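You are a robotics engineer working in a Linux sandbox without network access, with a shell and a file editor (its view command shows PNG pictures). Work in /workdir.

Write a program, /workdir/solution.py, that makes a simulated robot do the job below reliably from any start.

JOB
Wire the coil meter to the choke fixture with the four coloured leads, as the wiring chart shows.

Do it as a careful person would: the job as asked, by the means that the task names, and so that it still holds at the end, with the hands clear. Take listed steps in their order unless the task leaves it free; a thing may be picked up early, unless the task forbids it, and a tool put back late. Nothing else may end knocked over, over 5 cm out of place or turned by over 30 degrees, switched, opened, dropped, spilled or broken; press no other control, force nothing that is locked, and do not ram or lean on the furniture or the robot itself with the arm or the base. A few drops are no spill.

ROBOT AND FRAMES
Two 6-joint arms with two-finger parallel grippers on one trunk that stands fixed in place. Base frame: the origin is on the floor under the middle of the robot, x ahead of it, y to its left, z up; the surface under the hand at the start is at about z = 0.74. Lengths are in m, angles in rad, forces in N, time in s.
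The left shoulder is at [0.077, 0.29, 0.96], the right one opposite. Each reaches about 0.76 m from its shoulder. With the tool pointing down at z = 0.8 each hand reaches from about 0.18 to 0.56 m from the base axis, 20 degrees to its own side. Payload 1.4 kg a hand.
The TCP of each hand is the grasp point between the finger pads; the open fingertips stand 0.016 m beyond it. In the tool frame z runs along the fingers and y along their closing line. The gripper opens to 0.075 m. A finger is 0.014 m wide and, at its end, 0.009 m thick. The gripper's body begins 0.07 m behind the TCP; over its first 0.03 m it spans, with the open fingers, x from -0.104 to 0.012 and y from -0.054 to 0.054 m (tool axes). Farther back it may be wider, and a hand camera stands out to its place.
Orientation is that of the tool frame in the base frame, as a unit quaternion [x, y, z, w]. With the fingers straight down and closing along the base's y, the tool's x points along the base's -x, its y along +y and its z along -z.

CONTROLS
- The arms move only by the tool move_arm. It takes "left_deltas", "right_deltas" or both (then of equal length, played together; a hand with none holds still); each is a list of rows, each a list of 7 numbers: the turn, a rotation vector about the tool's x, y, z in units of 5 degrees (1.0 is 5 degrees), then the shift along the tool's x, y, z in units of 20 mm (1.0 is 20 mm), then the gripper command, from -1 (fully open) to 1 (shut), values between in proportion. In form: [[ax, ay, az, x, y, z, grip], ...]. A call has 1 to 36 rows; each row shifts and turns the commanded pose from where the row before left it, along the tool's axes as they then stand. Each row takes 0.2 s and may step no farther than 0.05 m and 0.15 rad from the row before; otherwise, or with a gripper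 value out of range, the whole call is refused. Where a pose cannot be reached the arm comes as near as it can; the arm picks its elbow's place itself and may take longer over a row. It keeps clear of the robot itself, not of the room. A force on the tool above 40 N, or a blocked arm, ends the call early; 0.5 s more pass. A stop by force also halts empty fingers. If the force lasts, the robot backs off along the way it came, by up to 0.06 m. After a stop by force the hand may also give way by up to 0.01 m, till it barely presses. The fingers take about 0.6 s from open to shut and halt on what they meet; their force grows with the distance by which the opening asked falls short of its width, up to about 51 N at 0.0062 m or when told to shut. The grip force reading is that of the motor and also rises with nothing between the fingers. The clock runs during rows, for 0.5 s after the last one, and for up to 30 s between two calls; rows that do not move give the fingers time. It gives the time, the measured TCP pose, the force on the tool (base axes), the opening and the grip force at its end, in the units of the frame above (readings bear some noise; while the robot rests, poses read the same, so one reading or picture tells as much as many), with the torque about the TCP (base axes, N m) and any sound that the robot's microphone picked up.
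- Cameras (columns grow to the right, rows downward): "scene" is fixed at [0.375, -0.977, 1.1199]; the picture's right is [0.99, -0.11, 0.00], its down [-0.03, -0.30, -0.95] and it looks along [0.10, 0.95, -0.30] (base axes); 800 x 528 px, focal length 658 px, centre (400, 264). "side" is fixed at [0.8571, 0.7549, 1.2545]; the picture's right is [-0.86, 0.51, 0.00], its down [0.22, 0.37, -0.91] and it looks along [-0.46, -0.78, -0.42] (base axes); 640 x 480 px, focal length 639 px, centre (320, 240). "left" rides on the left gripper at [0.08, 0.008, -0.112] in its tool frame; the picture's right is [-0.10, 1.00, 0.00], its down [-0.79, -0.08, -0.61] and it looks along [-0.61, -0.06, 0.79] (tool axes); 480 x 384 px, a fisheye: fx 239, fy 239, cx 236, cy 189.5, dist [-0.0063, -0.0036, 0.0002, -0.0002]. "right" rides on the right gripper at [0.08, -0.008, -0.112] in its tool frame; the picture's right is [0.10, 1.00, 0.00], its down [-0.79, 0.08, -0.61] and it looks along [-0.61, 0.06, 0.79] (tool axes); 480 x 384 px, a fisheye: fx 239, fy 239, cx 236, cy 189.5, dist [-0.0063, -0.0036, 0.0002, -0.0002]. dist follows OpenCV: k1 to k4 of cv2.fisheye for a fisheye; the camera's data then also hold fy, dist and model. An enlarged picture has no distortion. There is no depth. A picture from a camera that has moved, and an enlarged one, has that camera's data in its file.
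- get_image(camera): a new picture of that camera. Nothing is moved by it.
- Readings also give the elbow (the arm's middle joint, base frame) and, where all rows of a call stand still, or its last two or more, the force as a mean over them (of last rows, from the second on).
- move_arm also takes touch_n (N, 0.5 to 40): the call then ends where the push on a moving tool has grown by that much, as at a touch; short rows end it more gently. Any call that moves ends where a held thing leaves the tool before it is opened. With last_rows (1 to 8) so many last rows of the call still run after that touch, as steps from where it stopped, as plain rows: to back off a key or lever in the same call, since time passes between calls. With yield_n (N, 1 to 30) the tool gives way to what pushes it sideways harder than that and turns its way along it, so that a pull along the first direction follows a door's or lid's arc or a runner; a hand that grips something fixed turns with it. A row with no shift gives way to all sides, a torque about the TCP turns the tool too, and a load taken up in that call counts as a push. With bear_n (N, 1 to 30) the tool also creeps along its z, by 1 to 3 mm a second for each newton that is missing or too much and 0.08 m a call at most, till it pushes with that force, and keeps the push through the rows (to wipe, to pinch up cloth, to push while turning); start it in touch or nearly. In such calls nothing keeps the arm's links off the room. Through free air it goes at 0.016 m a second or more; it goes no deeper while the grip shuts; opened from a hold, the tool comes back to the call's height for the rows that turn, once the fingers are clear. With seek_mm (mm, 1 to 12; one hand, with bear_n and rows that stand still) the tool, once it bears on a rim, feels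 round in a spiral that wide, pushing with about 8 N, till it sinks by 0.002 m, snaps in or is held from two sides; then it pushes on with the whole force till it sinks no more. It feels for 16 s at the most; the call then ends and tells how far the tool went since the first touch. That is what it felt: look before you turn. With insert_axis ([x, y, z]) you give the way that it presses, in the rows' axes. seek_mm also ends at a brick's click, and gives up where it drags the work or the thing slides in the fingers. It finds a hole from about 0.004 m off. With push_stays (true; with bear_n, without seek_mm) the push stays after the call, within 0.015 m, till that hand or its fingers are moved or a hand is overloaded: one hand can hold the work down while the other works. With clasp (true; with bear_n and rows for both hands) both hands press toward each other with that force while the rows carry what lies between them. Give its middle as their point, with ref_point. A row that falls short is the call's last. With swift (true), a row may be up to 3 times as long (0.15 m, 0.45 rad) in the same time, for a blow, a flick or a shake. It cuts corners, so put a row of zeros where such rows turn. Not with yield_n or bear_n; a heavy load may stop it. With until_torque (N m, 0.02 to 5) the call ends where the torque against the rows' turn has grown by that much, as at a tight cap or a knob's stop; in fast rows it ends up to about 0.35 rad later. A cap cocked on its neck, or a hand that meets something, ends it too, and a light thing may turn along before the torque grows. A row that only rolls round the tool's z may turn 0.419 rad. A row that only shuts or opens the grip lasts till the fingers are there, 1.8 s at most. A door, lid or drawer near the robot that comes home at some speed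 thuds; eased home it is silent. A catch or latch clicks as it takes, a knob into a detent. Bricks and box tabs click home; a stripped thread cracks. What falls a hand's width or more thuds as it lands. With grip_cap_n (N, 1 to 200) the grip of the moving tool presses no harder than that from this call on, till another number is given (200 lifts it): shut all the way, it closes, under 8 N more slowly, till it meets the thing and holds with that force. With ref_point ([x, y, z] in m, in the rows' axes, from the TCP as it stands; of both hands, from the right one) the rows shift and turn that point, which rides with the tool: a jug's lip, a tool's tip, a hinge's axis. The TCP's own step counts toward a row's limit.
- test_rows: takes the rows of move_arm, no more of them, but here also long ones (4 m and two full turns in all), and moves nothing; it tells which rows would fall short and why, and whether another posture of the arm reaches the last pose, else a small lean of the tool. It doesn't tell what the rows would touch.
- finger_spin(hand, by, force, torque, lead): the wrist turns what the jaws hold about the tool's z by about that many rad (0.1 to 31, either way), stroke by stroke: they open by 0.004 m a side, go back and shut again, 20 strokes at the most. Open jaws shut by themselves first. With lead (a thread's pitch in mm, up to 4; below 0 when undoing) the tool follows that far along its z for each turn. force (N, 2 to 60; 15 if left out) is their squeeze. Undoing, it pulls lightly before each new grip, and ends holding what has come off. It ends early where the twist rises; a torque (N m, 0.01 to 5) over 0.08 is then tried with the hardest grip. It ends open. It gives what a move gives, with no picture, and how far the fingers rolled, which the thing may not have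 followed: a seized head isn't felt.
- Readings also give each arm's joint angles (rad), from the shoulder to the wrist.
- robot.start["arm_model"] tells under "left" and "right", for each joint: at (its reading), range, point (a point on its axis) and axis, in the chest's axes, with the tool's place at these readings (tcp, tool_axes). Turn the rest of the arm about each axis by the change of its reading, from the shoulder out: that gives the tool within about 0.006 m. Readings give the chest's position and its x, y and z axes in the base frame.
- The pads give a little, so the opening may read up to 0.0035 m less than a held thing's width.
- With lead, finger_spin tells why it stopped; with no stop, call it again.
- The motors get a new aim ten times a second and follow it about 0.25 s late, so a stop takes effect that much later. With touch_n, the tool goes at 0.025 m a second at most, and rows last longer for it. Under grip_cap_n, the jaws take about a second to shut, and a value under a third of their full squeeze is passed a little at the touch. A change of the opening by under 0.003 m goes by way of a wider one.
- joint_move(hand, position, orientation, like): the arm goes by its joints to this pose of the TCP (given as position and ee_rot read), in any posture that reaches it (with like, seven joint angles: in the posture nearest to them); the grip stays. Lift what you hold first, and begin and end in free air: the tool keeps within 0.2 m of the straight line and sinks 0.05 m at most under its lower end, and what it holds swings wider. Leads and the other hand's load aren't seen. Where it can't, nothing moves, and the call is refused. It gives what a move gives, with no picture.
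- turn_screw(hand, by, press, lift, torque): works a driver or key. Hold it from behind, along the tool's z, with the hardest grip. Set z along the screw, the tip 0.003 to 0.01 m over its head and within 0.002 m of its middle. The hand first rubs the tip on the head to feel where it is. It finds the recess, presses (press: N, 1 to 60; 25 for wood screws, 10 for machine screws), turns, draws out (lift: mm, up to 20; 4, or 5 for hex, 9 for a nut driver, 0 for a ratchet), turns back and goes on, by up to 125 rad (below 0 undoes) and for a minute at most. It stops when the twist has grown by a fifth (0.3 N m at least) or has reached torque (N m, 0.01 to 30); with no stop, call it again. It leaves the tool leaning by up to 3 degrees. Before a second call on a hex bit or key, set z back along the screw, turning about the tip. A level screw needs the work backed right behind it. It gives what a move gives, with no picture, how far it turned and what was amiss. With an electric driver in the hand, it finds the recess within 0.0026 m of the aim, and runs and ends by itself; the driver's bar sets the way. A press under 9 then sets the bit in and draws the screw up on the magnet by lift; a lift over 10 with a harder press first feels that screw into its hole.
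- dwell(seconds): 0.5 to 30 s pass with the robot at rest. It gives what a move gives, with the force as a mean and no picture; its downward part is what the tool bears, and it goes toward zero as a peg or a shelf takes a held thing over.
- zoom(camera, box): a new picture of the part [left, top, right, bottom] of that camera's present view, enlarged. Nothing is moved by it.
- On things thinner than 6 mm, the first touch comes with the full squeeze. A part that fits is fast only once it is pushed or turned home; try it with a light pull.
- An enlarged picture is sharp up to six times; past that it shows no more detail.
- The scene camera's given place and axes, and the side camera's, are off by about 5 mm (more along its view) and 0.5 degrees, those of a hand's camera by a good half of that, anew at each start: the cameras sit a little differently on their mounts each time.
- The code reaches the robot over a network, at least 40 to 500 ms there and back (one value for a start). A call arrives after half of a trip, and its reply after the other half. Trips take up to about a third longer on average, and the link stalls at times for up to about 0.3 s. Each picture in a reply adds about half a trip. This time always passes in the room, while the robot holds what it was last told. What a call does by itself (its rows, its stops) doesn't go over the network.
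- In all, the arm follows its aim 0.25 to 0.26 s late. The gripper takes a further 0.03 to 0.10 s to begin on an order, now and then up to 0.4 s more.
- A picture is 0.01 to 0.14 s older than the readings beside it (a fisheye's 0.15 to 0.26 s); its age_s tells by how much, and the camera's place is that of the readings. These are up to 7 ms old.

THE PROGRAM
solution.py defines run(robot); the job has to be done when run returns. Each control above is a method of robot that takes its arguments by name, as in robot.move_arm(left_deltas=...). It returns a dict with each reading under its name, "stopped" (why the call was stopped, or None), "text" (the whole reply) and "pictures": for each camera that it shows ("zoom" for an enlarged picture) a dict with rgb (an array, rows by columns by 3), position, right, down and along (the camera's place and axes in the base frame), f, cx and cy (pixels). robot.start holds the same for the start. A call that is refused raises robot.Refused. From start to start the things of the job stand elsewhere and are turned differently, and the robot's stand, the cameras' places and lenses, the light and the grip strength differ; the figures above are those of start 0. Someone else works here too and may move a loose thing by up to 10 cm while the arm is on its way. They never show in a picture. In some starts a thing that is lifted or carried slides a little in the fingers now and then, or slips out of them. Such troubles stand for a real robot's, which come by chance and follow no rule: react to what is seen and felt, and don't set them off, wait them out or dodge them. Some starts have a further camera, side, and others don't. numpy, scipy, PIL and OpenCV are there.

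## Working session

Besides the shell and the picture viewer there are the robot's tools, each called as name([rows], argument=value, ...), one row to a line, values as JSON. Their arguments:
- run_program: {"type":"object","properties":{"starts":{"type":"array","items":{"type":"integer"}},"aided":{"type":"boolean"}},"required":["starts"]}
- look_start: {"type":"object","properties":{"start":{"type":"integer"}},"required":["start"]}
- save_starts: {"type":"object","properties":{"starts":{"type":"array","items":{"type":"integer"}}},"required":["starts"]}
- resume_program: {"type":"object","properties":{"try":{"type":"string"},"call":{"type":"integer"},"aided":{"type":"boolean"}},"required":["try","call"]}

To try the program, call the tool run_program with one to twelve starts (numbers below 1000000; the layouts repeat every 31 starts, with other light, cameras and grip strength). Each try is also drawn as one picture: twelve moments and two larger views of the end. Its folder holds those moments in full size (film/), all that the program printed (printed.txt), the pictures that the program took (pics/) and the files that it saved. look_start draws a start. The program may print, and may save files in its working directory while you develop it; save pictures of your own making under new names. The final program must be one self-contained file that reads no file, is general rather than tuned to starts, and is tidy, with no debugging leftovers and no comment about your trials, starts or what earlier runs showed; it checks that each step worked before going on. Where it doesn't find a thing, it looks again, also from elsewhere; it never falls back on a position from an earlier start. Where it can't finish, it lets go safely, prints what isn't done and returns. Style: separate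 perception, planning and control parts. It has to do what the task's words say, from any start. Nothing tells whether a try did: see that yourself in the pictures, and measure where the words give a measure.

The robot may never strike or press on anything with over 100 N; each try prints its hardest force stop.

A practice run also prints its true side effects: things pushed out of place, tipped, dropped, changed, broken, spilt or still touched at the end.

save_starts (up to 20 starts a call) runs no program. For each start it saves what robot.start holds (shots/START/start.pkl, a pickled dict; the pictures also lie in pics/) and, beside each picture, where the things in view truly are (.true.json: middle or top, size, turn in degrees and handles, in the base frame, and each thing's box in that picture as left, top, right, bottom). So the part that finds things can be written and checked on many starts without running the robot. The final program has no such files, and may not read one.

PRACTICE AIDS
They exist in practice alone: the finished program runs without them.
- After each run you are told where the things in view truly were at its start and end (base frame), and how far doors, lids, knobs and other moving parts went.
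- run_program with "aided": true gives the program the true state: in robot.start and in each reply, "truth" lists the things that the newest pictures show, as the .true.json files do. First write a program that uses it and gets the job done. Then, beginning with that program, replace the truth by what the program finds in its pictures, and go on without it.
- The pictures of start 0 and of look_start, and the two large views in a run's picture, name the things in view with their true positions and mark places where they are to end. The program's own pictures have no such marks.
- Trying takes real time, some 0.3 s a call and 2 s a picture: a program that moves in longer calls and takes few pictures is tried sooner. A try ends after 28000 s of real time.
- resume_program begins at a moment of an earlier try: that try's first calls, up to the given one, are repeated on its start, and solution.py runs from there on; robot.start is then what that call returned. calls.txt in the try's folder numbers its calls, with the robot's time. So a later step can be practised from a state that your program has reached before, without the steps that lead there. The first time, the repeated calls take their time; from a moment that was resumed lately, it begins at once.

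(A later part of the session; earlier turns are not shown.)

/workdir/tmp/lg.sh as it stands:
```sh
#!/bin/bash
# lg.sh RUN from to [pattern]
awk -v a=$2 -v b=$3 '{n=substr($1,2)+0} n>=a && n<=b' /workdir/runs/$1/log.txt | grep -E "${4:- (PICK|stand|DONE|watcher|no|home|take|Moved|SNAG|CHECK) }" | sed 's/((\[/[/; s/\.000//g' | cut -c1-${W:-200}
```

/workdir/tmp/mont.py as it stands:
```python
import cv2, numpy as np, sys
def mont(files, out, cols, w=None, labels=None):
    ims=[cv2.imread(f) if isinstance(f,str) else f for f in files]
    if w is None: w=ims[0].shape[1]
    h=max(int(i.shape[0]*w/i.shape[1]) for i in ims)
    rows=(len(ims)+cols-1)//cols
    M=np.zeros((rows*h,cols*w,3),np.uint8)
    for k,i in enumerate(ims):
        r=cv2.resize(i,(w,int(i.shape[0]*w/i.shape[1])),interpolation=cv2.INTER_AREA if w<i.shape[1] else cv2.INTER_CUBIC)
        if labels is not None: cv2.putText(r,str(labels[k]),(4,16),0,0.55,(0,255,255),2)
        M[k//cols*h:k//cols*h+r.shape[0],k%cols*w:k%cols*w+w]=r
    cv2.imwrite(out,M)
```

```bash
cd /workdir; ls runs/034_start96/ runs/034_start96/film; cat tmp/m.py; diff <(sed -n '/def shove/,/def swivel/p' tmp/src_v9/p60_hand.py) <(sed -n '/def shove/,/def swivel/p' src/p60_hand.py)
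```

```text
runs/034_start96/:
calls.txt
film
film.png
log.txt
pics
printed.txt
solution.py
views.pkl

runs/034_start96/film:
00_0s.png
01_51s.png
02_101s.png
03_152s.png
04_246s.png
05_384s.png
06_596s.png
07_779s.png
08_959s.png
09_1121s.png
10_1382s.png
11_1675s.png
from lib import *
T=[]
a=sys.argv[1:]; sc=.8
if '.' in a[-1]: sc=float(a.pop())
for x in a:
    if ':' in x: name,x=x.split(':'); R=Run(name if '_' in name else name.replace('s','_start'))
    n=min((k for k in R.files if k>=int(x)),default=max(R.files)); im=R.img(n); cv2.putText(im,f'{name} {n}',(5,25),0,.8,(255,0,255),2); T.append(cv2.resize(im,None,fx=sc,fy=sc,interpolation=cv2.INTER_AREA))
mont(T,'/workdir/tmp/a.png',4 if sc>.7 else 6 if sc<.6 else 5)
2,7c2,5
<         """Push on a point, harder and harder, until the hand has gone this far; then come back."""
<         start = self.pose
<         for share in np.linspace(0.25, 1, 8):
<             if (not self.bear([start.shifted(share * length * direction)], point, share * BOX_FRICTION * direction)
<                     or (self.pose.p - start.p) @ direction > length - 0.004
<                     or np.linalg.norm(self.force) > 1.5 * BOX_FRICTION):
---
>         """Push on a point, as hard as it takes, until the hand has gone this far; then come back."""
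>         start, gone, force = self.pose, 0.0, 0.25 * BOX_FRICTION
>         while gone < length - 0.003 and force < 1.6 * BOX_FRICTION:
>             if not self.bear([start.shifted(gone * direction)], point + gone * direction, force * direction):
8a7,8
>             progress = max((self.pose.p - start.p) @ direction - gone, 0)
>             gone, force = gone + progress, force + 0.18 * BOX_FRICTION * (progress < 0.003)
```

```bash
cd /workdir/tmp; python m.py 034s96:590 594 597 637 648 689 710 750 770 811 828 930 0.9
```

```text
(no output)
```

View /workdir/tmp/a.png

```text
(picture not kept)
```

```bash
cd /workdir; W=200 tmp/lg.sh 034_start96 606 700 " (play|TUG|EDGE|PULL|SNAG|HOLD|PICK) " | grep -v "play" 
```

```text
#606 1010s PULL 11.0 22.5 [0.200 1 0.600] 0.011
#609 1014s TUG 2.7 [0.470 -0.082 0.903] [-0.300 0 -0.600] 11.0
#610 1016s TUG 4.0 [0.470 -0.080 0.884] [-3.2 -1.0 -0.7] 11.0
#611 1018s TUG 2.6 [0.470 -0.083 0.938] [-0.2 0.3 -1.9] 11.0
#612 1020s TUG 3.3 [0.469 -0.083 0.996] [-0.8 -0.5 -1.8] 11.0
#613 1022s TUG 3.3 [0.469 -0.083 1.057] [-0.1 -1.4 -1.4] 11.0
#614 1024s TUG 1.589 [0.471 -0.082 1.116] [1 0.200 1.200] 11.0
#615 1026s TUG 2.6 [0.469 -0.081 1.169] [0.300 1 0.600] 11.0
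#616 1027s TUG 4.9 [0.468 -0.082 1.217] [0.4 0.2 -1.4] 11.0
#617 1029s TUG 11.0 [0.467 -0.084 1.270] [0.800 -0.800 -0.900] 11.0
#618 1031s TUG 29.8 [0.5 -0.1 1.3] [1.100 0.300 -0.900] 11.0
#619 1032s TUG 24.7 [0.5 -0.1 1.3] [0.9 1.0 -2.2] 11.0
#620 1034s TUG 24.6 [0.5 -0.2 1.3] [-0.2 0.7 -4.7] 11.0
#621 1036s TUG 28.5 [0.5 -0.3 1.3] [2.0 1.4 -1.4] 11.0
#622 1037s TUG 21.3 [0.5 -0.3 1.3] [-0.9 0.3 -3.5] 11.0
#623 1038s TUG 29.2 [0.5 -0.4 1.3] [-0.7 1.8 -5.1] 11.0
#624 1040s TUG 6.3 [0.482 -0.391 1.288] [1.100 0.400 0.200] 11.0
#625 1042s TUG 4.2 [0.486 -0.399 1.233] [-3.2 0.4 -4.2] 11.0
#626 1044s TUG 5.4 [0.489 -0.404 1.177] [-0.200 0.100 0.200] 11.0
#627 1045s TUG 5.6 [0.494 -0.410 1.126] [0.100 0 0] 11.0
#628 1047s TUG 4.9 [0.497 -0.416 1.066] [-4.3 1.1 -2.5] 11.0
#629 1048s TUG 6.7 [0.502 -0.423 1.011] [1.4 -0.2 2.4] 11.0
#630 1050s TUG 5.6 [0.479 -0.430 0.964] [-0.100 0 -0.600] 11.0
#631 1052s TUG 5.9 [0.447 -0.438 0.923] [-0.700 -0.100 -0.600] 11.0
#632 1054s TUG 4.7 [0.406 -0.447 0.869] [-1.6 0.0 0.5] 11.0
#633 1055s TUG 4.4 [0.376 -0.455 0.826] [-1.100 0.800 0] 11.0
#634 1057s TUG 6.6 [0.360 -0.461 0.770] [0.500 0 1.100] 11.0
#637 1061s EDGE red [0 0 0] [0.484 -0.388 0.740] [0.339 -0.454 0.856] -77.0 67) ([0.511 -0.096 0.788] 61.0 61))
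#650 1082s PICK red right [0.348 -0.459 0.746] 175.0 24   ([0.424 -0.458 0.746] 180.0) [0.342 -0.453 0.747] -91.0 87) ([0.511 -0.095 0.787] 62.0 61))
#662 1103s HOLD left [0.453 -0.025 0.790] [0.462 -0.031 0.812] [-1.3 2.6 11.3] 0.302
#663 1105s TUG 4.6 [0.342 -0.455 0.808] [-0.400 -0.200 -1.200] 11.5
#664 1107s TUG 4.6 [0.328 -0.448 0.868] [-0.600 -0.400 -1.200] 11.5
#665 1109s TUG 3.6 [0.324 -0.448 0.922] [-0.5 -0.5 -1.3] 11.5
#666 1110s TUG 4.3 [0.323 -0.448 0.979] [-0.6 0.5 -1.5] 11.5
#667 1112s TUG 4.7 [0.325 -0.448 1.039] [0.2 -1.4 0.0] 11.5
#668 1114s TUG 3.6 [0.325 -0.447 1.098] [0.0 0.1 -1.6] 11.5
#669 1116s TUG 4.3 [0.326 -0.448 1.160] [-0.600 0.300 -0.500] 11.5
#670 1118s TUG 11.5 [0.325 -0.444 1.210] [0.9 0.5 -2.5] 11.5
#671 1120s TUG 20.6 [0.326 -0.439 1.263] [0.9 2.4 -4.2] 11.5
#672 1121s TUG 43.7 [0.333 -0.433 1.300] [2.2 2.7 -3.6] 11.5
#673 1123s TUG 26.9 [0.4 -0.4 1.3] [-0.2 1.7 -4.4] 11.5
#674 1124s TUG 17.4 [0.4 -0.4 1.3] [0.200 -0.400 -0.500] 11.5
#675 1126s TUG 8.2 [0.5 -0.4 1.3] [-1.0 -0.3 -3.1] 11.5
#676 1128s TUG 4.1 [0.502 -0.392 1.270] [0.300 0.200 0.200] 11.5
#677 1129s TUG 4.5 [0.516 -0.396 1.218] [-0.600 0.500 -0.500] 11.5
#678 1131s TUG 5.1 [0.531 -0.401 1.165] [-0.700 0.200 -0.100] 11.5
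#679 1133s TUG 4.3 [0.547 -0.407 1.110] [-1.4 0.6 -0.7] 11.5
#680 1134s TUG 5.2 [0.564 -0.413 1.044] [-4.5 1.0 -2.1] 11.5
#681 1136s TUG 6.0 [0.578 -0.420 0.990] [-0.500 0.500 -0.600] 11.5
#682 1138s TUG 6.5 [0.559 -0.427 0.934] [6.3 -0.4 0.7] 11.5
#683 1139s TUG 4.8 [0.539 -0.439 0.881] [2.1 -0.7 -0.1] 11.5
#684 1141s TUG 3.6 [0.519 -0.450 0.829] [1 -0.200 0.900] 11.5
#685 1142s TUG 5.0 [0.479 -0.454 0.783] [1.7 0.2 -0.8] 11.5
#686 1144s TUG 4.1 [0.417 -0.455 0.763] [1.8 -0.1 -0.5] 11.5
#689 1149s EDGE red [0 0 0] [0.484 -0.388 0.740] [0.419 -0.455 0.871] -128.0 119) ([0.521 -0.124 0.783] 56.0 73))
```

```bash
cd /workdir; W=230 tmp/lg.sh 034_start108 0 1000 " (PICK|DONE|SNAG|DRAW|END|EDGE|UNPLUG|NOPICK|caught|DRAG|SPREAD|HOLD) "
```

```text
#24 42s caught {'blue': array([0.416, 0.176, 0.74 ]), 'red': array([ 0.4 , -0.22,  0.74])} [-0.215 -0.641 0.406]
#28 48s END yellow meter 2 2
#28 48s PICK yellow left [0.308 0.426 0.747] 161.1 -32   None [0.323 0.458 0.746] -108.0 90) ([0.309 0.416 0.746] -108.0 90))
#67 110s DONE yellow meter -0.267 [0.362 0.435 0.747] -134.0 90) ([0.454 0.151 0.801] -105.0 2))
#71 118s END yellow fixture 1 1
#71 118s PICK yellow left [0.367 0.440 0.746] 134.4 -32   None [0.363 0.436 0.747] -134.0 90) ([0.453 0.151 0.801] -105.0 1))
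#110 185s DONE yellow fixture -0.590 [0.477 -0.050 0.786] -172.0 2) ([0.453 0.151 0.801] -106.0 1))
#114 193s END green fixture 2 2
#114 193s PICK green right [0.282 -0.306 0.744] -177.0 -32   None [0.290 -0.302 0.746] -87.0 90) ([0.298 -0.339 0.746] -82.0 90))
#149 253s DONE green fixture -0.585 [0.452 -0.192 0.786] -92.0 1) ([0.301 -0.345 0.747] -74.0 90))
#153 260s END green meter 1 1
#153 260s PICK green right [0.295 -0.355 0.746] -164.5 -32   None [0.452 -0.192 0.786] -92.0 1) ([0.302 -0.349 0.747] -74.0 90))
#194 324s DONE green meter 0.341 [0.452 -0.192 0.786] -91.0 0) ([0.454 0.044 0.801] -4.0 4))
#198 331s END red fixture 2 2
#198 331s DRAW red [0.400 -0.220 0.740]
#198 331s PICK red right [0.343 -0.183 0.745] 147.6 24   ([0.336 -0.466 0.746] 180.0) [0.347 -0.176 0.747] 58.0 90) ([0.320 -0.209 0.748] 85.0 82))
#210 353s HOLD left [0.446 -0.034 0.790] [0.453 -0.039 0.808] [-1.2 0.5 12.1] 0.057
#238 401s EDGE red [0 0 0] [0.426 -0.396 0.740] [0.345 -0.459 0.870] 70.0 121) ([0.480 -0.092 0.781] -67.0 90))
#253 428s END red fixture 2 2
#253 428s SPREAD red
#253 428s PICK red right [0.337 -0.468 0.746] 177.5 0   None [0.345 -0.457 0.747] 88.0 90) ([0.483 -0.078 0.781] -58.0 89))
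#274 454s END red fixture 2 1
#274 454s DRAW red None
#274 454s PICK red right [0.338 -0.464 0.745] 175.5 24   ([0.291 -0.496 0.746] 180.0) [0.345 -0.453 0.747] 86.0 90) ([0.483 -0.078 0.781] -58.0 89))
#286 474s HOLD left [0.448 -0.033 0.790] [0.451 -0.034 0.803] [-2.3 1.4 9.4] 0.300
#312 518s EDGE red [0 0 0] [0.426 -0.426 0.740] [0.303 -0.489 0.865] 72.0 121) ([0.406 -0.138 0.747] 30.0 89))
#328 549s END red fixture 2 1
#328 549s PICK red right [0.293 -0.501 0.745] 169.0 -32   None [0.302 -0.490 0.747] 79.0 90) ([0.406 -0.129 0.747] 69.0 89))
#372 620s DONE red fixture -0.171 [0.471 -0.086 0.786] 110.0 2) ([0.401 -0.123 0.747] 149.0 90))
#379 631s END red meter 1 1
#379 631s PICK red right [0.392 -0.130 0.747] 60.8 0 rev  ([0.366 -0.076 0.746] 105.0) [0.470 -0.086 0.786] 109.0 1) ([0.398 -0.125 0.747] 151.0 90))
#390 648s END red meter 1 1
#390 648s PICK red left [0.391 -0.130 0.750] 61.1 24  regrip ([0.381 -0.046 0.746] 105.0) [0.470 -0.086 0.786] 109.0 1) ([0.398 -0.125 0.747] 151.0 90))
#405 682s END red meter 1 1
#407 686s DRAG red [0.393 -0.130 0.745] [0.369 -0.183 0.746] 0.060) ([0.362 -0.200 0.747] 0.075) ([0.358 -0.212 0.747] 0.090) ([0.355 -0.228 0.747] 0.105) ([0.355 -0.244 0.747] 0.120) ([0.358 -0.258 0.747] 0.135) ([0.364 -0.271 0.
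#407 686s PICK red right [0.369 -0.183 0.746] 61.0 0 rev  ([0.364 -0.209 0.746] 135.0) [0.470 -0.086 0.786] 109.0 1) ([0.398 -0.125 0.747] 151.0 90))
#423 712s END red meter 1 1
#423 712s PICK red right [0.355 -0.152 0.746] 90.5 0   None [0.470 -0.086 0.786] 109.0 0) ([0.358 -0.144 0.747] -164.0 90))
#448 747s SNAG 52.6 [0.389 0.013 0.900]
#458 764s END red meter 1 1
#458 764s DRAW red [0.405 -0.218 0.740]
#458 764s PICK red right [0.338 -0.101 0.747] 117.4 24   ([0.366 -0.436 0.746] 180.0) [0.470 -0.083 0.786] 108.0 0) ([0.340 -0.096 0.750] 73.0 70))
#464 774s END red meter 1 1
#464 774s DRAW red [0.405 -0.218 0.740]
#464 774s PICK red right [0.338 -0.102 0.748] 116.9 12   ([0.366 -0.436 0.746] 180.0) [0.470 -0.083 0.786] 108.0 0) ([0.340 -0.096 0.750] 73.0 70))
#474 789s END red meter 1 1
#474 789s DRAW red [0.405 -0.218 0.740]
#474 789s PICK red right [0.335 -0.102 0.748] 119.6 34   ([0.366 -0.436 0.746] 180.0) [0.470 -0.083 0.786] 108.0 0) ([0.337 -0.097 0.750] 74.0 70))
#486 804s END red meter 1 1
#486 804s DRAW red [0.405 -0.218 0.740]
#486 804s PICK red right [0.334 -0.105 0.749] 121.3 0   ([0.366 -0.436 0.746] 180.0) [0.470 -0.083 0.786] 108.0 0) ([0.336 -0.100 0.750] 77.0 70))
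#493 814s NOPICK red meter [0.470 -0.083 0.786] 108.0 0) ([0.338 -0.101 0.748] 36.0 84))
#493 814s UNPLUG red fixture [0.470 -0.083 0.786] 108.0 0) ([0.338 -0.101 0.748] 36.0 84))
#531 882s EDGE red [0.070 0 0] [0.426 -0.396 0.740] [0.342 -0.458 0.859] 95.0 66) ([0.300 -0.402 0.747] -41.0 90))
#556 924s EDGE red [0 0 0] [0.496 -0.396 0.740] [0.343 -0.457 0.858] 96.0 65) ([0.533 -0.352 0.747] 95.0 90))
#577 958s END red fixture 1 1
#577 958s DRAW red None
#577 958s PICK red right [0.336 -0.461 0.748] 179.8 24   ([0.291 -0.496 0.746] 180.0) [0.346 -0.449 0.750] 94.0 70) ([0.531 -0.349 0.747] 97.0 90))
#590 982s HOLD left [0.448 -0.034 0.790] [0.451 -0.037 0.805] [-1.0 1.3 9.9] 0.293
#616 1026s EDGE red [0.070 0 0] [0.426 -0.426 0.740] [0.305 -0.489 0.871] 87.0 103) ([0.256 -0.416 0.747] -81.0 90))
#642 1070s EDGE red [0 0 0] [0.496 -0.426 0.740] [0.304 -0.488 0.869] 88.0 102) ([0.754 -0.491 0.747] 47.0 90))
#663 1106s END red fixture 1 1
#663 1106s DRAW red None
#663 1106s PICK red right [0.316 -0.487 0.746] 68.2 24   ([0.381 -0.466 0.746] 180.0) [0.332 -0.473 0.747] -23.0 90) ([0.752 -0.493 0.747] 46.0 89))
#675 1128s HOLD left [0.449 -0.033 0.790] [0.451 -0.033 0.803] [-1.2 0.3 10.6] 0.231
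#701 1174s EDGE red [0 0 0] [0.426 -0.396 0.740] [0.396 -0.456 0.868] 41.0 121) ([0.455 -0.459 0.747] -1 90))
#714 1197s END red fixture 2 2
#714 1197s PICK red right [0.440 -0.467 0.746] -91.9 -32   None [0.396 -0.470 0.747] 113.0 90) ([0.455 -0.459 0.747] -4.0 88))
#758 1267s DONE red fixture -1.052 [0.431 -0.304 0.747] 75.0 90) ([0.469 -0.083 0.786] -147.0 1))
#762 1276s END red meter 1 1
#762 1276s PICK red right [0.420 -0.320 0.746] 165.1 -12   None [0.431 -0.304 0.747] 75.0 90) ([0.469 -0.083 0.786] -147.0 1))
#876 1450s DONE red meter -0.241 [0.454 0.188 0.801] 149.0 1) ([0.470 -0.083 0.786] -148.0 0))
#880 1459s END blue meter 2 2
#880 1459s DRAW blue [0.416 0.176 0.740]
#880 1459s PICK blue left [0.287 0.209 0.744] 156.4 12   ([0.336 0.464 0.746] 180.0) [0.300 0.216 0.747] -112.0 90) ([0.284 0.175 0.747] -112.0 90))
#892 1480s HOLD right [0.423 0.022 0.804] [0.426 0.025 0.816] [-1.5 -1.2 8.2] 0.080
#922 1529s EDGE blue [0.070 0 0] [0.426 0.394 0.740] [0.334 0.469 0.873] -84.0 124) ([0.217 0.394 0.452] 142.0 3))
#947 1571s EDGE blue [0 0 0] [0.496 0.394 0.740] [0.340 0.470 0.872] -84.0 124) ([0.470 0.332 0.747] -57.0 90))
#959 1592s END blue meter 2 2
#959 1592s PICK blue left [0.338 0.471 0.745] -168.4 -32   None [0.338 0.467 0.747] -79.0 90) ([0.469 0.331 0.747] -42.0 90))
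```

```bash
cd /workdir; for s in 117 122; do n=$(grep -m1 " PUSH " runs/034_start$s/log.txt | cut -d' ' -f1 | tr -d '#'); echo == $s $n; W=190 tmp/lg.sh 034_start$s $n $((n+40)) " (PUSH|PUT|play) "; done
```

```text
== 117 694
#694 1334s play right 5 [0.460 0.124 0.824] strain 1.793 F (1.200 1.700 0) w 0.027 (stops so far: 1, the hardest at 40 N)
#694 1334s PUT meter 1.150 [-0.042 -0.027 0] 17.0
#694 1334s PUSH left [-0.037 0.039 -0.048] [1 -0.021 0] 0.030
#695 1340s play right 26 [0.232 -0.497 0.990] strain 5.2 F (1.100 0.200 0.700) w 0.027 (stops so far: 1, the hardest at 40 N)
#696 1343s play left 11 [0.443 0.250 0.819] strain 3.3 F (0.700 0.200 0.600) w 0 (stops so far: 1, the hardest at 40 N)
#697 1345s play left 5 [0.440 0.248 0.770] strain 1.087 F (0.600 -0.300 0.500) w 0 (stops so far: 1, the hardest at 40 N)
#698 1348s play left 7 [0.448 0.248 0.775] strain 23.3 F (-0.700 0.200 -0.900) w 0 (stops so far: 1, the hardest at 40 N)
#699 1349s play left 4 [0.449 0.249 0.773] strain 30.8 F (-11.1 -0.600 7.2) w 0 (stops so far: 1, the hardest at 40 N)
#700 1351s play left 6 [0.450 0.249 0.774] strain 54.3 F (-11.5 0.200 5.6) w 0 (stops so far: 1, the hardest at 40 N)
#701 1354s play left 6 [0.451 0.249 0.774] strain 78.0 F (-16.6 -0.400 8.4) w 0 (stops so far: 1, the hardest at 40 N)
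#702 1356s play left 6 [0.451 0.250 0.775] strain 101.8 F (-18.4 -0.900 7.2) w 0 (stops so far: 1, the hardest at 40 N)
#703 1358s play left 6 [0.454 0.250 0.776] strain 123.9 F (-20.1 -0.100 6.5) w 0 (stops so far: 1, the hardest at 40 N)
#704 1360s play left 6 [0.448 0.245 0.770] strain 157.3 F (-0.300 -0.600 -0.600) w 0 (stops so far: 2, the hardest at 40 N stopped in row 5 (left hand): the force on the tool passed its limi
#705 1361s play left 3 [0.448 0.250 0.774] strain 10.0 F (0.700 -0.500 -0.300) w 0 (stops so far: 2, the hardest at 40 N)
#706 1363s play left 7 [0.437 0.216 0.923] strain 4.2 F (0.100 0.500 -0.500) w 0.026 (stops so far: 2, the hardest at 40 N)
#707 1363s PUT meter 1.144 [-0.041 -0.029 0] 16.5
#707 1363s PUSH left [-0.038 0.039 -0.048] [1 -0.029 0] 0.015
#708 1367s play left 7 [0.443 0.246 0.824] strain 5.5 F (-0.600 0.300 0.700) w 0 (stops so far: 2, the hardest at 40 N)
#709 1369s play left 6 [0.438 0.248 0.769] strain 3.9 F (-0.500 0 0.800) w 0 (stops so far: 2, the hardest at 40 N)
#710 1372s play left 7 [0.453 0.248 0.779] strain 15.1 F (-1 -0.600 -1.200) w 0 (stops so far: 2, the hardest at 40 N)
#711 1373s play left 5 [0.454 0.248 0.776] strain 28.7 F (-15.0 0.800 12.9) w 0 (stops so far: 2, the hardest at 40 N)
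#712 1376s play left 6 [0.455 0.249 0.777] strain 52.5 F (-18.7 1.200 11.7) w 0 (stops so far: 2, the hardest at 40 N)
#713 1378s play left 6 [0.456 0.249 0.777] strain 76.1 F (-20.6 0.700 11.9) w 0 (stops so far: 2, the hardest at 40 N)
#714 1380s play left 6 [0.456 0.249 0.778] strain 99.6 F (-22.9 -0.800 10.6) w 0 (stops so far: 2, the hardest at 40 N)
#715 1381s play left 6 [0.448 0.245 0.774] strain 133.5 F (0.400 -0.600 -0.300) w 0 (stops so far: 3, the hardest at 40 N stopped in row 4 (left hand): the force on the tool passed its limit
#716 1383s play left 3 [0.448 0.251 0.774] strain 12.1 F (-0.400 -1.100 1) w 0 (stops so far: 3, the hardest at 40 N)
#717 1385s play left 7 [0.439 0.214 0.921] strain 5.9 F (-0.500 0.600 -1.300) w 0.026 (stops so far: 3, the hardest at 40 N)
#718 1385s PUT meter 1.138 [-0.040 -0.030 0] 16.3
#718 1385s PUT fixture 0.464 [0.006 -0.021 0] 4.5
#719 1388s play left 6 [0.383 0.218 0.923] strain 0.916 F (1.100 0 0.100) w 0.026 (stops so far: 3, the hardest at 40 N)
#721 1393s play left 13 [0.226 0.495 0.989] strain 4.0 F (-1.300 -1.600 -1.400) w 0.026 (stops so far: 3, the hardest at 40 N)
#722 1398s play right 17 [0.399 -0.077 0.904] strain 9.8 F (1.700 0.300 -0.400) w 0.027 (stops so far: 3, the hardest at 40 N)
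#724 1403s play right 17 [0.232 -0.497 0.993] strain 6.8 F (-1.600 1.200 -0.600) w 0.027 (stops so far: 3, the hardest at 40 N)
== 122 587
#587 902s play left 5 [0.468 -0.130 0.808] strain 6.2 F (1.700 -1.300 -0.100) w 0.026 
#587 902s PUT fixture 1.125 [-0.049 0.011 0] 15.6
#587 902s PUSH right [-0.038 -0.039 -0.034] [0.997 0.072 0] 0.030
#588 908s play left 25 [0.228 0.496 0.990] strain 3.3 F (1.500 0.100 0.500) w 0.026 
#589 911s play right 13 [0.442 -0.158 0.821] strain 2.4 F (0.600 -0.500 -0.200) w 0 
#590 913s play right 6 [0.441 -0.155 0.769] strain 2.3 F (0.100 -0.300 0.100) w 0 
#591 915s play right 7 [0.453 -0.154 0.776] strain 18.9 F (-2.5 -0.600 0.800) w 0 
#592 916s play right 4 [0.454 -0.154 0.776] strain 27.4 F (-9.3 -0.600 6.8) w 0 
#593 918s play right 6 [0.455 -0.154 0.776] strain 50.2 F (-13.0 -1.100 6.6) w 0 
#594 920s play right 6 [0.456 -0.154 0.777] strain 72.6 F (-16.5 -1.600 6.2) w 0 
#595 921s play right 6 [0.458 -0.155 0.777] strain 94.1 F (-15.3 0.100 7.2) w 0 
#596 923s play right 6 [0.470 -0.158 0.782] strain 107.1 F (-15.6 -2.5 2.5) w 0 
#597 924s play right 4 [0.483 -0.157 0.787] strain 104.2 F (-18.0 -2.9 6.6) w 0 
#598 927s play right 10 [0.440 -0.157 0.767] strain 3.4 F (0.600 0.800 0.100) w 0 
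#599 929s play right 7 [0.438 -0.126 0.913] strain 1.706 F (0 0.600 -1.100) w 0.026 
#600 929s PUT fixture 0.836 [-0.034 0.017 0] 10.5
#600 929s PUSH right [-0.037 -0.039 -0.034] [0.987 0.160 0] 0.030
#601 932s play right 6 [0.463 -0.158 0.821] strain 1.891 F (-0.500 -0.100 1.300) w 0 
#602 934s play right 6 [0.461 -0.160 0.769] strain 2.1 F (-0.600 0.400 0.500) w 0 
#603 936s play right 7 [0.472 -0.157 0.777] strain 18.6 F (-2.9 -0.400 -1.300) w 0 
#604 937s play right 4 [0.473 -0.157 0.772] strain 31.0 F (-5.4 -1.200 1.100) w 0 
#605 939s play right 6 [0.474 -0.157 0.771] strain 55.1 F (-8.6 -0.800 0.700) w 0 
#606 940s play right 6 [0.475 -0.157 0.772] strain 78.5 F (-10.4 -2.3 0.100) w 0 
#607 942s play right 6 [0.475 -0.157 0.772] strain 102.3 F (-12.6 -1.900 2.5) w 0 
#608 945s play right 6 [0.472 -0.159 0.769] strain 131.5 F (-1.300 0.200 0.100) w 0 (stops so far: 1 stopped in row 6 (right hand): the arm was blocked (hand on something outside); the comma
#609 946s play right 3 [0.471 -0.158 0.774] strain 11.2 F (0.500 0.100 -0.700) w 0 (stops so far: 1)
#610 948s play right 7 [0.451 -0.125 0.910] strain 3.4 F (1.500 0.500 -0.800) w 0.026 (stops so far: 1)
#611 948s PUT fixture 0.779 [-0.031 0.017 0] 9.4
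#611 948s PUSH right [-0.037 -0.039 -0.034] [0.984 0.180 0] 0.030
#612 951s play right 6 [0.467 -0.156 0.823] strain 6.2 F (0 1.100 0.800) w 0 (stops so far: 1)
#613 953s play right 6 [0.464 -0.161 0.770] strain 1.578 F (-0.500 0 2.5) w 0 (stops so far: 1)
#614 955s play right 7 [0.479 -0.158 0.777] strain 17.2 F (-2.5 -1.100 -0.500) w 0 (stops so far: 1)
#615 956s play right 5 [0.480 -0.159 0.770] strain 32.2 F (-4.6 -0.200 0.600) w 0 (stops so far: 1)
#616 958s play right 6 [0.481 -0.160 0.770] strain 56.6 F (-7.0 -1 0.500) w 0 (stops so far: 1)
#617 960s play right 6 [0.482 -0.160 0.770] strain 80.8 F (-9.1 -2.1 -0.100) w 0 (stops so far: 1)
#618 962s play right 6 [0.483 -0.160 0.771] strain 104.0 F (-13.1 -2.3 0.500) w 0 (stops so far: 1)
#619 964s play right 6 [0.480 -0.163 0.769] strain 132.6 F (0.800 -0.500 0) w 0 (stops so far: 2 stopped in row 6 (right hand): the arm was blocked (hand on something outside); the commanded
#620 965s play right 3 [0.473 -0.159 0.773] strain 9.7 F (2.1 0.900 -0.300) w 0 (stops so far: 2)
#621 967s play right 7 [0.457 -0.124 0.911] strain 3.7 F (-0.100 0.100 -0.800) w 0.026 (stops so far: 2)
#622 967s PUT fixture 0.615 [-0.022 0.018 0] 6.2
#623 972s play right 15 [0.220 -0.494 0.987] strain 9.7 F (0.600 -1.200 0.100) w 0.026 (stops so far: 2)
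#624 975s play left 14 [0.387 0.142 0.920] strain 2.9 F (0.600 -0.100 1) w 0.026 (stops so far: 2)
#626 979s play left 14 [0.225 0.497 0.992] strain 3.2 F (0.200 -0.700 -1.700) w 0.026 (stops so far: 2)
#627 983s play right 15 [0.415 -0.125 0.916] strain 12.8 F (0.900 -0.500 0.200) w 0.026 (stops so far: 2)
```

```bash
cd /workdir; cat tmp/land.py; python tmp/land.py 2>&1 | tail -70
```

```text
import glob,re,sys,numpy as np
for d in sorted(glob.glob('/workdir/runs/'+sys.argv[1])):
    try: L=open(d+'/log.txt').read().split('\n')
    except: continue
    mx=None; front=None; state=0
    for l in L:
        m=re.match(r'#(\d+) \S+ observe (\w+) meter .*\[([^\]]*)\]$',l)
        if m and front is None: mx=np.array(m[3].split(),float)
        if ' caught ' in l: front=mx[0]-0.214
        if ' DRAW ' in l: state=1; col=l.split()[3]
        elif state==1 and ' PICK ' in l:
            side=l.split()[4]; v=re.findall(r'\[([^\]]*)\]',l); spot=np.array(v[1].split(),float); state=2
        elif state==2 and ' HOLD ' in l: state=3
        elif state==3 and ' SNAG ' in l: state=0
        elif state==3 and (' PICK ' in l or ' NOPICK ' in l):
            v=[np.array(x.split(),float) for x in re.findall(r'\[([^\]]*)\]',l)[-2:]]
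            v.sort(key=lambda p:np.linalg.norm(p-spot))
            print(d[-14:],col,side,'front %.3f'%front,'spot',np.round(spot[:2]-[front,0],2),'held',np.round(v[0]-[front,spot[1],.74],2),'free',np.round(v[1]-[front,spot[1],.74],2), 'my %.2f'%mx[1])
            state=0
Traceback (most recent call last):
  File "/workdir/tmp/land.py", line 2, in <module>
    for d in sorted(glob.glob('/workdir/runs/'+sys.argv[1])):
                                               ~~~~~~~~^^^
IndexError: list index out of range
```

```bash
cd /workdir; python - <<'E'
import re,glob,numpy as np
best=[]
for f in glob.glob('runs/03[0-4]*/log.txt'):
    for l in open(f):
        if ' EDGE ' in l or ' DONE ' in l or ' PICK ' in l or ' stand ' in l:
            m=re.findall(r'\(\[([-\d. ]+)\] [-\d.]+ [-\d.]+\)',l)
            if len(m)==2:
                a,b=[np.array(x.split(),float) for x in m]
                best.append((np.linalg.norm(a-b),f,l[:30]))
best.sort(reverse=True)
for b in best[:8]: print(b)
E
grep -n "play right" runs/034_start96/log.txt | sed -n '/#61[5-9] /p;/#62[0-4] /p' | cut -c1-260; sed -n 615,622p runs/034_start96/calls.txt | cut -c1-300; cat tmp/lib.py | head -60
```

```text
(np.float64(0.5098284025042151), 'runs/034_start111/log.txt', '#163 287s EDGE blue [0.070 0.0')
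(np.float64(0.472335685715149), 'runs/034_start111/log.txt', '#249 438s EDGE blue [0.070 0.0')
(np.float64(0.4720180081310458), 'runs/034_start96/log.txt', '#188 320s EDGE blue [0.000 0.0')
(np.float64(0.46625422250098714), 'runs/034_start108/log.txt', '#642 1070s EDGE red [0.000 0.0')
(np.float64(0.4556610582439539), 'runs/034_start97/log.txt', '#158 257s EDGE red [0.000 0.05')
(np.float64(0.4512427284732686), 'runs/034_start96/log.txt', '#205 350s PICK blue left [0.39')
(np.float64(0.4485866694408116), 'runs/034_start107/log.txt', '#299 628s EDGE blue [0.070 0.0')
(np.float64(0.443345237935404), 'runs/034_start108/log.txt', '#922 1529s EDGE blue [0.070 0.')
1130:#615 1026s play right 6 [0.469 -0.081 1.169] strain 2.6 F (0.300 1.000 0.600) w 0.011 
1133:#616 1027s play right 5 [0.468 -0.082 1.217] strain 4.9 F (0.400 0.200 -1.400) w 0.011 
1136:#617 1029s play right 5 [0.467 -0.084 1.270] strain 11.0 F (0.800 -0.800 -0.900) w 0.011 
1139:#618 1031s play right 5 [0.5 -0.1 1.3] strain 29.8 F (1.100 0.300 -0.900) w 0.011 
1142:#619 1032s play right 5 [0.5 -0.1 1.3] strain 24.7 F (0.900 1.000 -2.2) w 0.011 
1145:#620 1034s play right 5 [0.5 -0.2 1.3] strain 24.6 F (-0.200 0.700 -4.7) w 0.011 
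1148:#621 1036s play right 4 [0.5 -0.3 1.3] strain 28.5 F (2.0 1.400 -1.400) w 0.011 
1151:#622 1037s play right 4 [0.5 -0.3 1.3] strain 21.3 F (-0.900 0.300 -3.5) w 0.011 
1154:#623 1038s play right 5 [0.5 -0.4 1.3] strain 29.2 F (-0.700 1.800 -5.1) w 0.011 
1157:#624 1040s play right 5 [0.482 -0.391 1.288] strain 6.3 F (1.100 0.400 0.200) w 0.011 
615 1025.5 s move_arm
616 1027.3 s move_arm
617 1029.1 s move_arm
618 1030.7 s move_arm
619 1032.4 s move_arm
620 1034.0 s move_arm
621 1035.5 s move_arm
622 1036.9 s move_arm
import sys,pickle,json,time,glob,os
sys.path.insert(0,'/workdir/tmp')
exec(''.join(open(f).read() for f in sorted(glob.glob('/workdir/src/p[0-8]*.py'))))
np.set_printoptions(precision=3,suppress=True,linewidth=200)
from mont import mont
def start(st): return pickle.load(open(f'/workdir/shots/{st}/start.pkl','rb'))
def things(st):
    T={}
    for f in glob.glob(f'/workdir/shots/{st}/pics/*.true.json'):
        for t in json.load(open(f))['things']: T[(t['name'],tuple(t['centre']))]=t
    return list(T.values())
def true_box(T,kind):
    m=[t for t in T if kind.name in t['name']]
    if not m: return None
    m=m[0]; az=np.radians(m['yaw']+90); c=np.array(m['centre'])-0.035*bearing(az); c[2]=kind.top
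    return Pose(c,rotation(az*UP))
def dots(v,px,col=(255,0,255),im=None,k=1):
    if im is None: im=cv2.resize(v.rgb.clip(0,255).astype(np.uint8)[:,:,::-1].copy(),None,fx=k,fy=k,interpolation=cv2.INTER_CUBIC)
    for p in (np.asarray(px).reshape(-1,2)+.5)*k-.5:
        if np.abs(p).max()<1e4: cv2.circle(im,tuple(np.round(p*16).astype(int).tolist()),14,col,-1,cv2.LINE_AA,4)
    return im
def note(*a): print(*[round(x,3) if isinstance(x,float) else x for x in a])
class Run:
    def __init__(s,name):
        s.dir=glob.glob(f'/workdir/runs/*{name}')[0] if not os.path.isdir(f'/workdir/runs/{name}') else f'/workdir/runs/{name}'
        calls=[int(l.split()[0]) for l in open(s.dir+'/calls.txt') if l.split()[-1] in ('zoom','get_image')]
        files=sorted([f for f in glob.glob(s.dir+'/pics/*.png') if not os.path.basename(f).startswith('000')],key=lambda f:int(os.path.basename(f).split('_')[0]))
        s.files=dict(zip(calls,files)); s.rec={}
        with open(s.dir+'/views.pkl','rb') as f:
            while True:
                try: r=pickle.load(f)
                except EOFError: break
                s.rec[r['call']]=r
        s.log=open(s.dir+'/log.txt').read().split('\n')
    def img(s,n): return cv2.imread(s.files[n])
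    def view(s,n):
        d=json.load(open(s.files[n][:-4]+'.json')); d['rgb']=s.img(n)[:,:,::-1]
        v=View(d)
        if n in s.rec: v.pose=Pose(s.rec[n]['p'],s.rec[n]['R'])
        return v
    def tool(s,n): r=s.rec[n]; return Pose(r['p'],r['R'])@Pose(*r['mount']).inverse()
    def show(s,ns,out='a.png',cols=4,scale=1.0):
        T=[]
        for n in ns:
            n=min((k for k in s.files if k>=n),default=max(s.files)); im=s.img(n); cv2.putText(im,str(n),(5,25),0,.9,(255,0,255),2); T.append(cv2.resize(im,None,fx=scale,fy=scale,interpolation=cv2.INTER_AREA))
        mont(T,'/workdir/tmp/'+out,cols)
```

```bash
cd /workdir; python tmp/land.py '03[2-4]*' 2>&1 | tail -70; for s in 96 108 111 97 117; do echo == $s; W=170 tmp/lg.sh 034_start$s 0 1000 " (EDGE) "; done
```

```text
ns/033_start63 blue left front 0.232 spot [0.11 0.4 ] held [0.13 0.01 0.01] free [0.06 0.02 0.01] my 0.06
ns/033_start66 red right front 0.290 spot [ 0.09 -0.52] held [0.12 0.01 0.01] free [0.16 0.04 0.01] my 0.07
ns/033_start67 red right front 0.286 spot [ 0.09 -0.45] held [ 0.08 -0.    0.01] free [ 0.08 -0.04  0.01] my 0.12
ns/033_start82 red right front 0.246 spot [ 0.09 -0.5 ] held [0.1  0.   0.01] free [ 0.21 -0.01  0.01] my 0.07
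ns/033_start86 red right front 0.284 spot [ 0.1  -0.35] held [0.12 0.01 0.01] free [ 0.24 -0.03  0.01] my 0.22
ns/033_start86 blue left front 0.284 spot [0.1  0.55] held [ 0.11 -0.    0.01] free [ 0.21 -0.07  0.01] my 0.22
ns/033_start91 red right front 0.295 spot [ 0.07 -0.44] held [0.07 0.   0.01] free [ 0.06 -0.02  0.01] my 0.12
s/034_start102 red right front 0.250 spot [ 0.08 -0.57] held [0.1  0.01 0.01] free [0.04 0.08 0.01] my 0.01
s/034_start107 red right front 0.249 spot [ 0.1  -0.45] held [0.08 0.02 0.01] free [0.01 0.06 0.01] my 0.12
s/034_start108 red right front 0.238 spot [ 0.1  -0.47] held [0.11 0.01 0.01] free [0.24 0.39 0.04] my 0.12
s/034_start108 red right front 0.238 spot [ 0.05 -0.5 ] held [0.06 0.01 0.01] free [0.17 0.37 0.01] my 0.12
s/034_start108 red right front 0.238 spot [ 0.14 -0.47] held [ 0.16 -0.    0.01] free [0.22 0.01 0.01] my 0.12
s/034_start108 blue left front 0.238 spot [0.1  0.46] held [0.1  0.   0.01] free [ 0.23 -0.13  0.01] my 0.12
s/034_start111 blue left front 0.253 spot [0.09 0.41] held [0.07 0.   0.01] free [ 0.4  -0.04  0.01] my 0.06
s/034_start113 blue left front 0.247 spot [0.09 0.43] held [ 0.08 -0.01  0.01] free [ 0.07 -0.02  0.01] my 0.07
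s/034_start113 red right front 0.247 spot [ 0.09 -0.5 ] held [ 0.09 -0.01  0.01] free [0.11 0.04 0.01] my 0.07
s/034_start117 red right front 0.288 spot [ 0.09 -0.35] held [0.08 0.01 0.01] free [ 0.08 -0.1   0.01] my 0.22
s/034_start117 blue left front 0.288 spot [0.09 0.55] held [ 0.1  -0.02  0.01] free [ 0.2  -0.33  0.07] my 0.22
s/034_start117 blue left front 0.288 spot [0.08 0.58] held [ 0.08 -0.01  0.01] free [ 0.11 -0.2   0.01] my 0.22
s/034_start117 green right front 0.288 spot [ 0.09 -0.38] held [0.08 0.   0.01] free [ 0.15 -0.05  0.01] my 0.22
s/034_start122 red right front 0.296 spot [ 0.07 -0.47] held [0.04 0.   0.01] free [ 0.18 -0.01  0.01] my 0.12
ns/034_start94 blue left front 0.241 spot [0.11 0.41] held [ 0.09 -0.    0.01] free [ 0.27 -0.1   0.01] my 0.06
ns/034_start94 green right front 0.241 spot [ 0.11 -0.49] held [0.12 0.01 0.01] free [0.18 0.05 0.01] my 0.06
ns/034_start94 green right front 0.241 spot [ 0.09 -0.55] held [0.09 0.01 0.01] free [0.08 0.06 0.01] my 0.06
ns/034_start94 green right front 0.241 spot [ 0.15 -0.52] held [0.16 0.01 0.01] free [0.04 0.03 0.01] my 0.06
ns/034_start94 green right front 0.241 spot [ 0.11 -0.52] held [0.11 0.01 0.01] free [0.06 0.05 0.01] my 0.06
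ns/034_start96 blue left front 0.297 spot [0.1  0.47] held [ 0.09 -0.    0.01] free [ 0.14 -0.45  0.01] my 0.11
ns/034_start96 red right front 0.297 spot [ 0.1  -0.43] held [ 0.24 -0.11  0.01] free [0.23 0.3  0.04] my 0.11
ns/034_start97 red right front 0.288 spot [ 0.09 -0.52] held [0.1  0.01 0.01] free [0.25 0.2  0.01] my 0.06
ns/034_start97 red right front 0.288 spot [ 0.09 -0.48] held [ 0.09 -0.    0.01] free [0.26 0.18 0.01] my 0.06
ns/034_start98 red right front 0.287 spot [ 0.09 -0.45] held [ 0.08 -0.01  0.01] free [ 0.1  -0.05  0.01] my 0.12
== 96
#162 276s EDGE blue [0.070 0 0] [0.484 0.402 0.740] [0.270 0.532 0.517] 31.0 2) ([0.383 0.469 0.863] -99.0 167))
#188 320s EDGE blue [0 0 0] [0.554 0.402 0.740] [0.453 0.019 0.747] 1 90) ([0.382 0.471 0.863] -99.0 167))
#297 501s EDGE blue [0 0 0] [0.484 0.372 0.740] [0.546 0.356 0.747] -165.0 90) ([0.336 0.437 0.857] -92.0 66))
#637 1061s EDGE red [0 0 0] [0.484 -0.388 0.740] [0.339 -0.454 0.856] -77.0 67) ([0.511 -0.096 0.788] 61.0 61))
#689 1149s EDGE red [0 0 0] [0.484 -0.388 0.740] [0.419 -0.455 0.871] -128.0 119) ([0.521 -0.124 0.783] 56.0 73))
#750 1254s EDGE red [0 0 0] [0.484 -0.388 0.740] [0.359 -0.453 0.867] -158.0 121) ([0.525 -0.125 0.784] -161.0 70))
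#811 1360s EDGE red [0 0 0] [0.484 -0.358 0.740] [0.390 -0.423 0.868] 1 123) ([0.538 -0.146 0.794] -174.0 40))
#973 1621s EDGE red [0 0 0] [0.484 -0.388 0.740] [0.337 -0.452 0.857] -127.0 66) ([0.530 -0.131 0.784] 166.0 72))
== 108
#238 401s EDGE red [0 0 0] [0.426 -0.396 0.740] [0.345 -0.459 0.870] 70.0 121) ([0.480 -0.092 0.781] -67.0 90))
#312 518s EDGE red [0 0 0] [0.426 -0.426 0.740] [0.303 -0.489 0.865] 72.0 121) ([0.406 -0.138 0.747] 30.0 89))
#531 882s EDGE red [0.070 0 0] [0.426 -0.396 0.740] [0.342 -0.458 0.859] 95.0 66) ([0.300 -0.402 0.747] -41.0 90))
#556 924s EDGE red [0 0 0] [0.496 -0.396 0.740] [0.343 -0.457 0.858] 96.0 65) ([0.533 -0.352 0.747] 95.0 90))
#616 1026s EDGE red [0.070 0 0] [0.426 -0.426 0.740] [0.305 -0.489 0.871] 87.0 103) ([0.256 -0.416 0.747] -81.0 90))
#642 1070s EDGE red [0 0 0] [0.496 -0.426 0.740] [0.304 -0.488 0.869] 88.0 102) ([0.754 -0.491 0.747] 47.0 90))
#701 1174s EDGE red [0 0 0] [0.426 -0.396 0.740] [0.396 -0.456 0.868] 41.0 121) ([0.455 -0.459 0.747] -1 90))
#922 1529s EDGE blue [0.070 0 0] [0.426 0.394 0.740] [0.334 0.469 0.873] -84.0 124) ([0.217 0.394 0.452] 142.0 3))
#947 1571s EDGE blue [0 0 0] [0.496 0.394 0.740] [0.340 0.470 0.872] -84.0 124) ([0.470 0.332 0.747] -57.0 90))
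== 111
#163 287s EDGE blue [0.070 0 0] [0.430 0.371 0.740] [0.219 0.410 0.363] 75.0 2) ([0.313 0.443 0.863] -76.0 155))
#188 332s EDGE blue [0 0 0] [0.500 0.371 0.740] [0.650 0.367 0.747] 96.0 90) ([0.314 0.443 0.869] -76.0 155))
#249 438s EDGE blue [0.070 0 0] [0.430 0.341 0.740] [0.221 0.357 0.411] 25.0 1) ([0.322 0.413 0.869] -52.0 122))
#274 482s EDGE blue [0 0 0] [0.500 0.341 0.740] [0.653 0.370 0.747] 118.0 90) ([0.323 0.411 0.869] -52.0 122))
#440 769s EDGE blue [0 -0.050 0] [0.430 0.341 0.740] [0.311 0.341 0.747] 135.0 90) ([0.320 0.412 0.858] -122.0 64))
#464 812s EDGE blue [0 -0.050 0] [0.430 0.291 0.740] [0.451 0.288 0.747] -174.0 90) ([0.318 0.410 0.858] -121.0 64))
#489 856s EDGE blue [0.070 0 0] [0.430 0.241 0.740] [0.480 0.271 0.747] 58.0 90) ([0.318 0.412 0.858] -122.0 64))
== 97
#158 257s EDGE red [0 0.050 0] [0.472 -0.445 0.740] [0.381 -0.502 0.869] -82.0 144) ([0.532 -0.657 0.468] -117.0 2))
#184 299s EDGE red [0 0 0] [0.472 -0.395 0.740] [0.388 -0.503 0.869] -82.0 143) ([0.532 -0.315 0.747] 44.0 90))
#281 454s EDGE red [0 0 0] [0.472 -0.445 0.740] [0.371 -0.505 0.856] -59.0 67) ([0.602 -0.134 0.786] 13.0 100))
#339 547s EDGE red [0.070 0 0] [0.472 -0.415 0.740] [0.391 -0.475 0.868] -133.0 123) ([0.292 -0.411 0.488] 157.0 10))
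#365 590s EDGE red [0 0 0] [0.542 -0.415 0.740] [0.388 -0.474 0.871] -133.0 123) ([0.538 -0.305 0.746] 41.0 90))
== 117
#159 317s EDGE red [0 0 0] [0.470 -0.279 0.740] [0.367 -0.453 0.747] 122.0 90) ([0.383 -0.347 0.870] -78.0 169))
#366 697s EDGE blue [0 0 0] [0.470 0.481 0.740] [0.490 0.221 0.810] 164.0 34) ([0.378 0.553 0.871] -91.0 121))
#440 844s EDGE blue [0 0 0] [0.470 0.511 0.740] [0.399 0.383 0.747] 113.0 90) ([0.369 0.582 0.867] 102.0 122))
#588 1136s EDGE green [0 0 0] [0.470 -0.309 0.740] [0.385 -0.371 0.874] -122.0 169) ([0.444 -0.434 0.747] -61.0 90))
```

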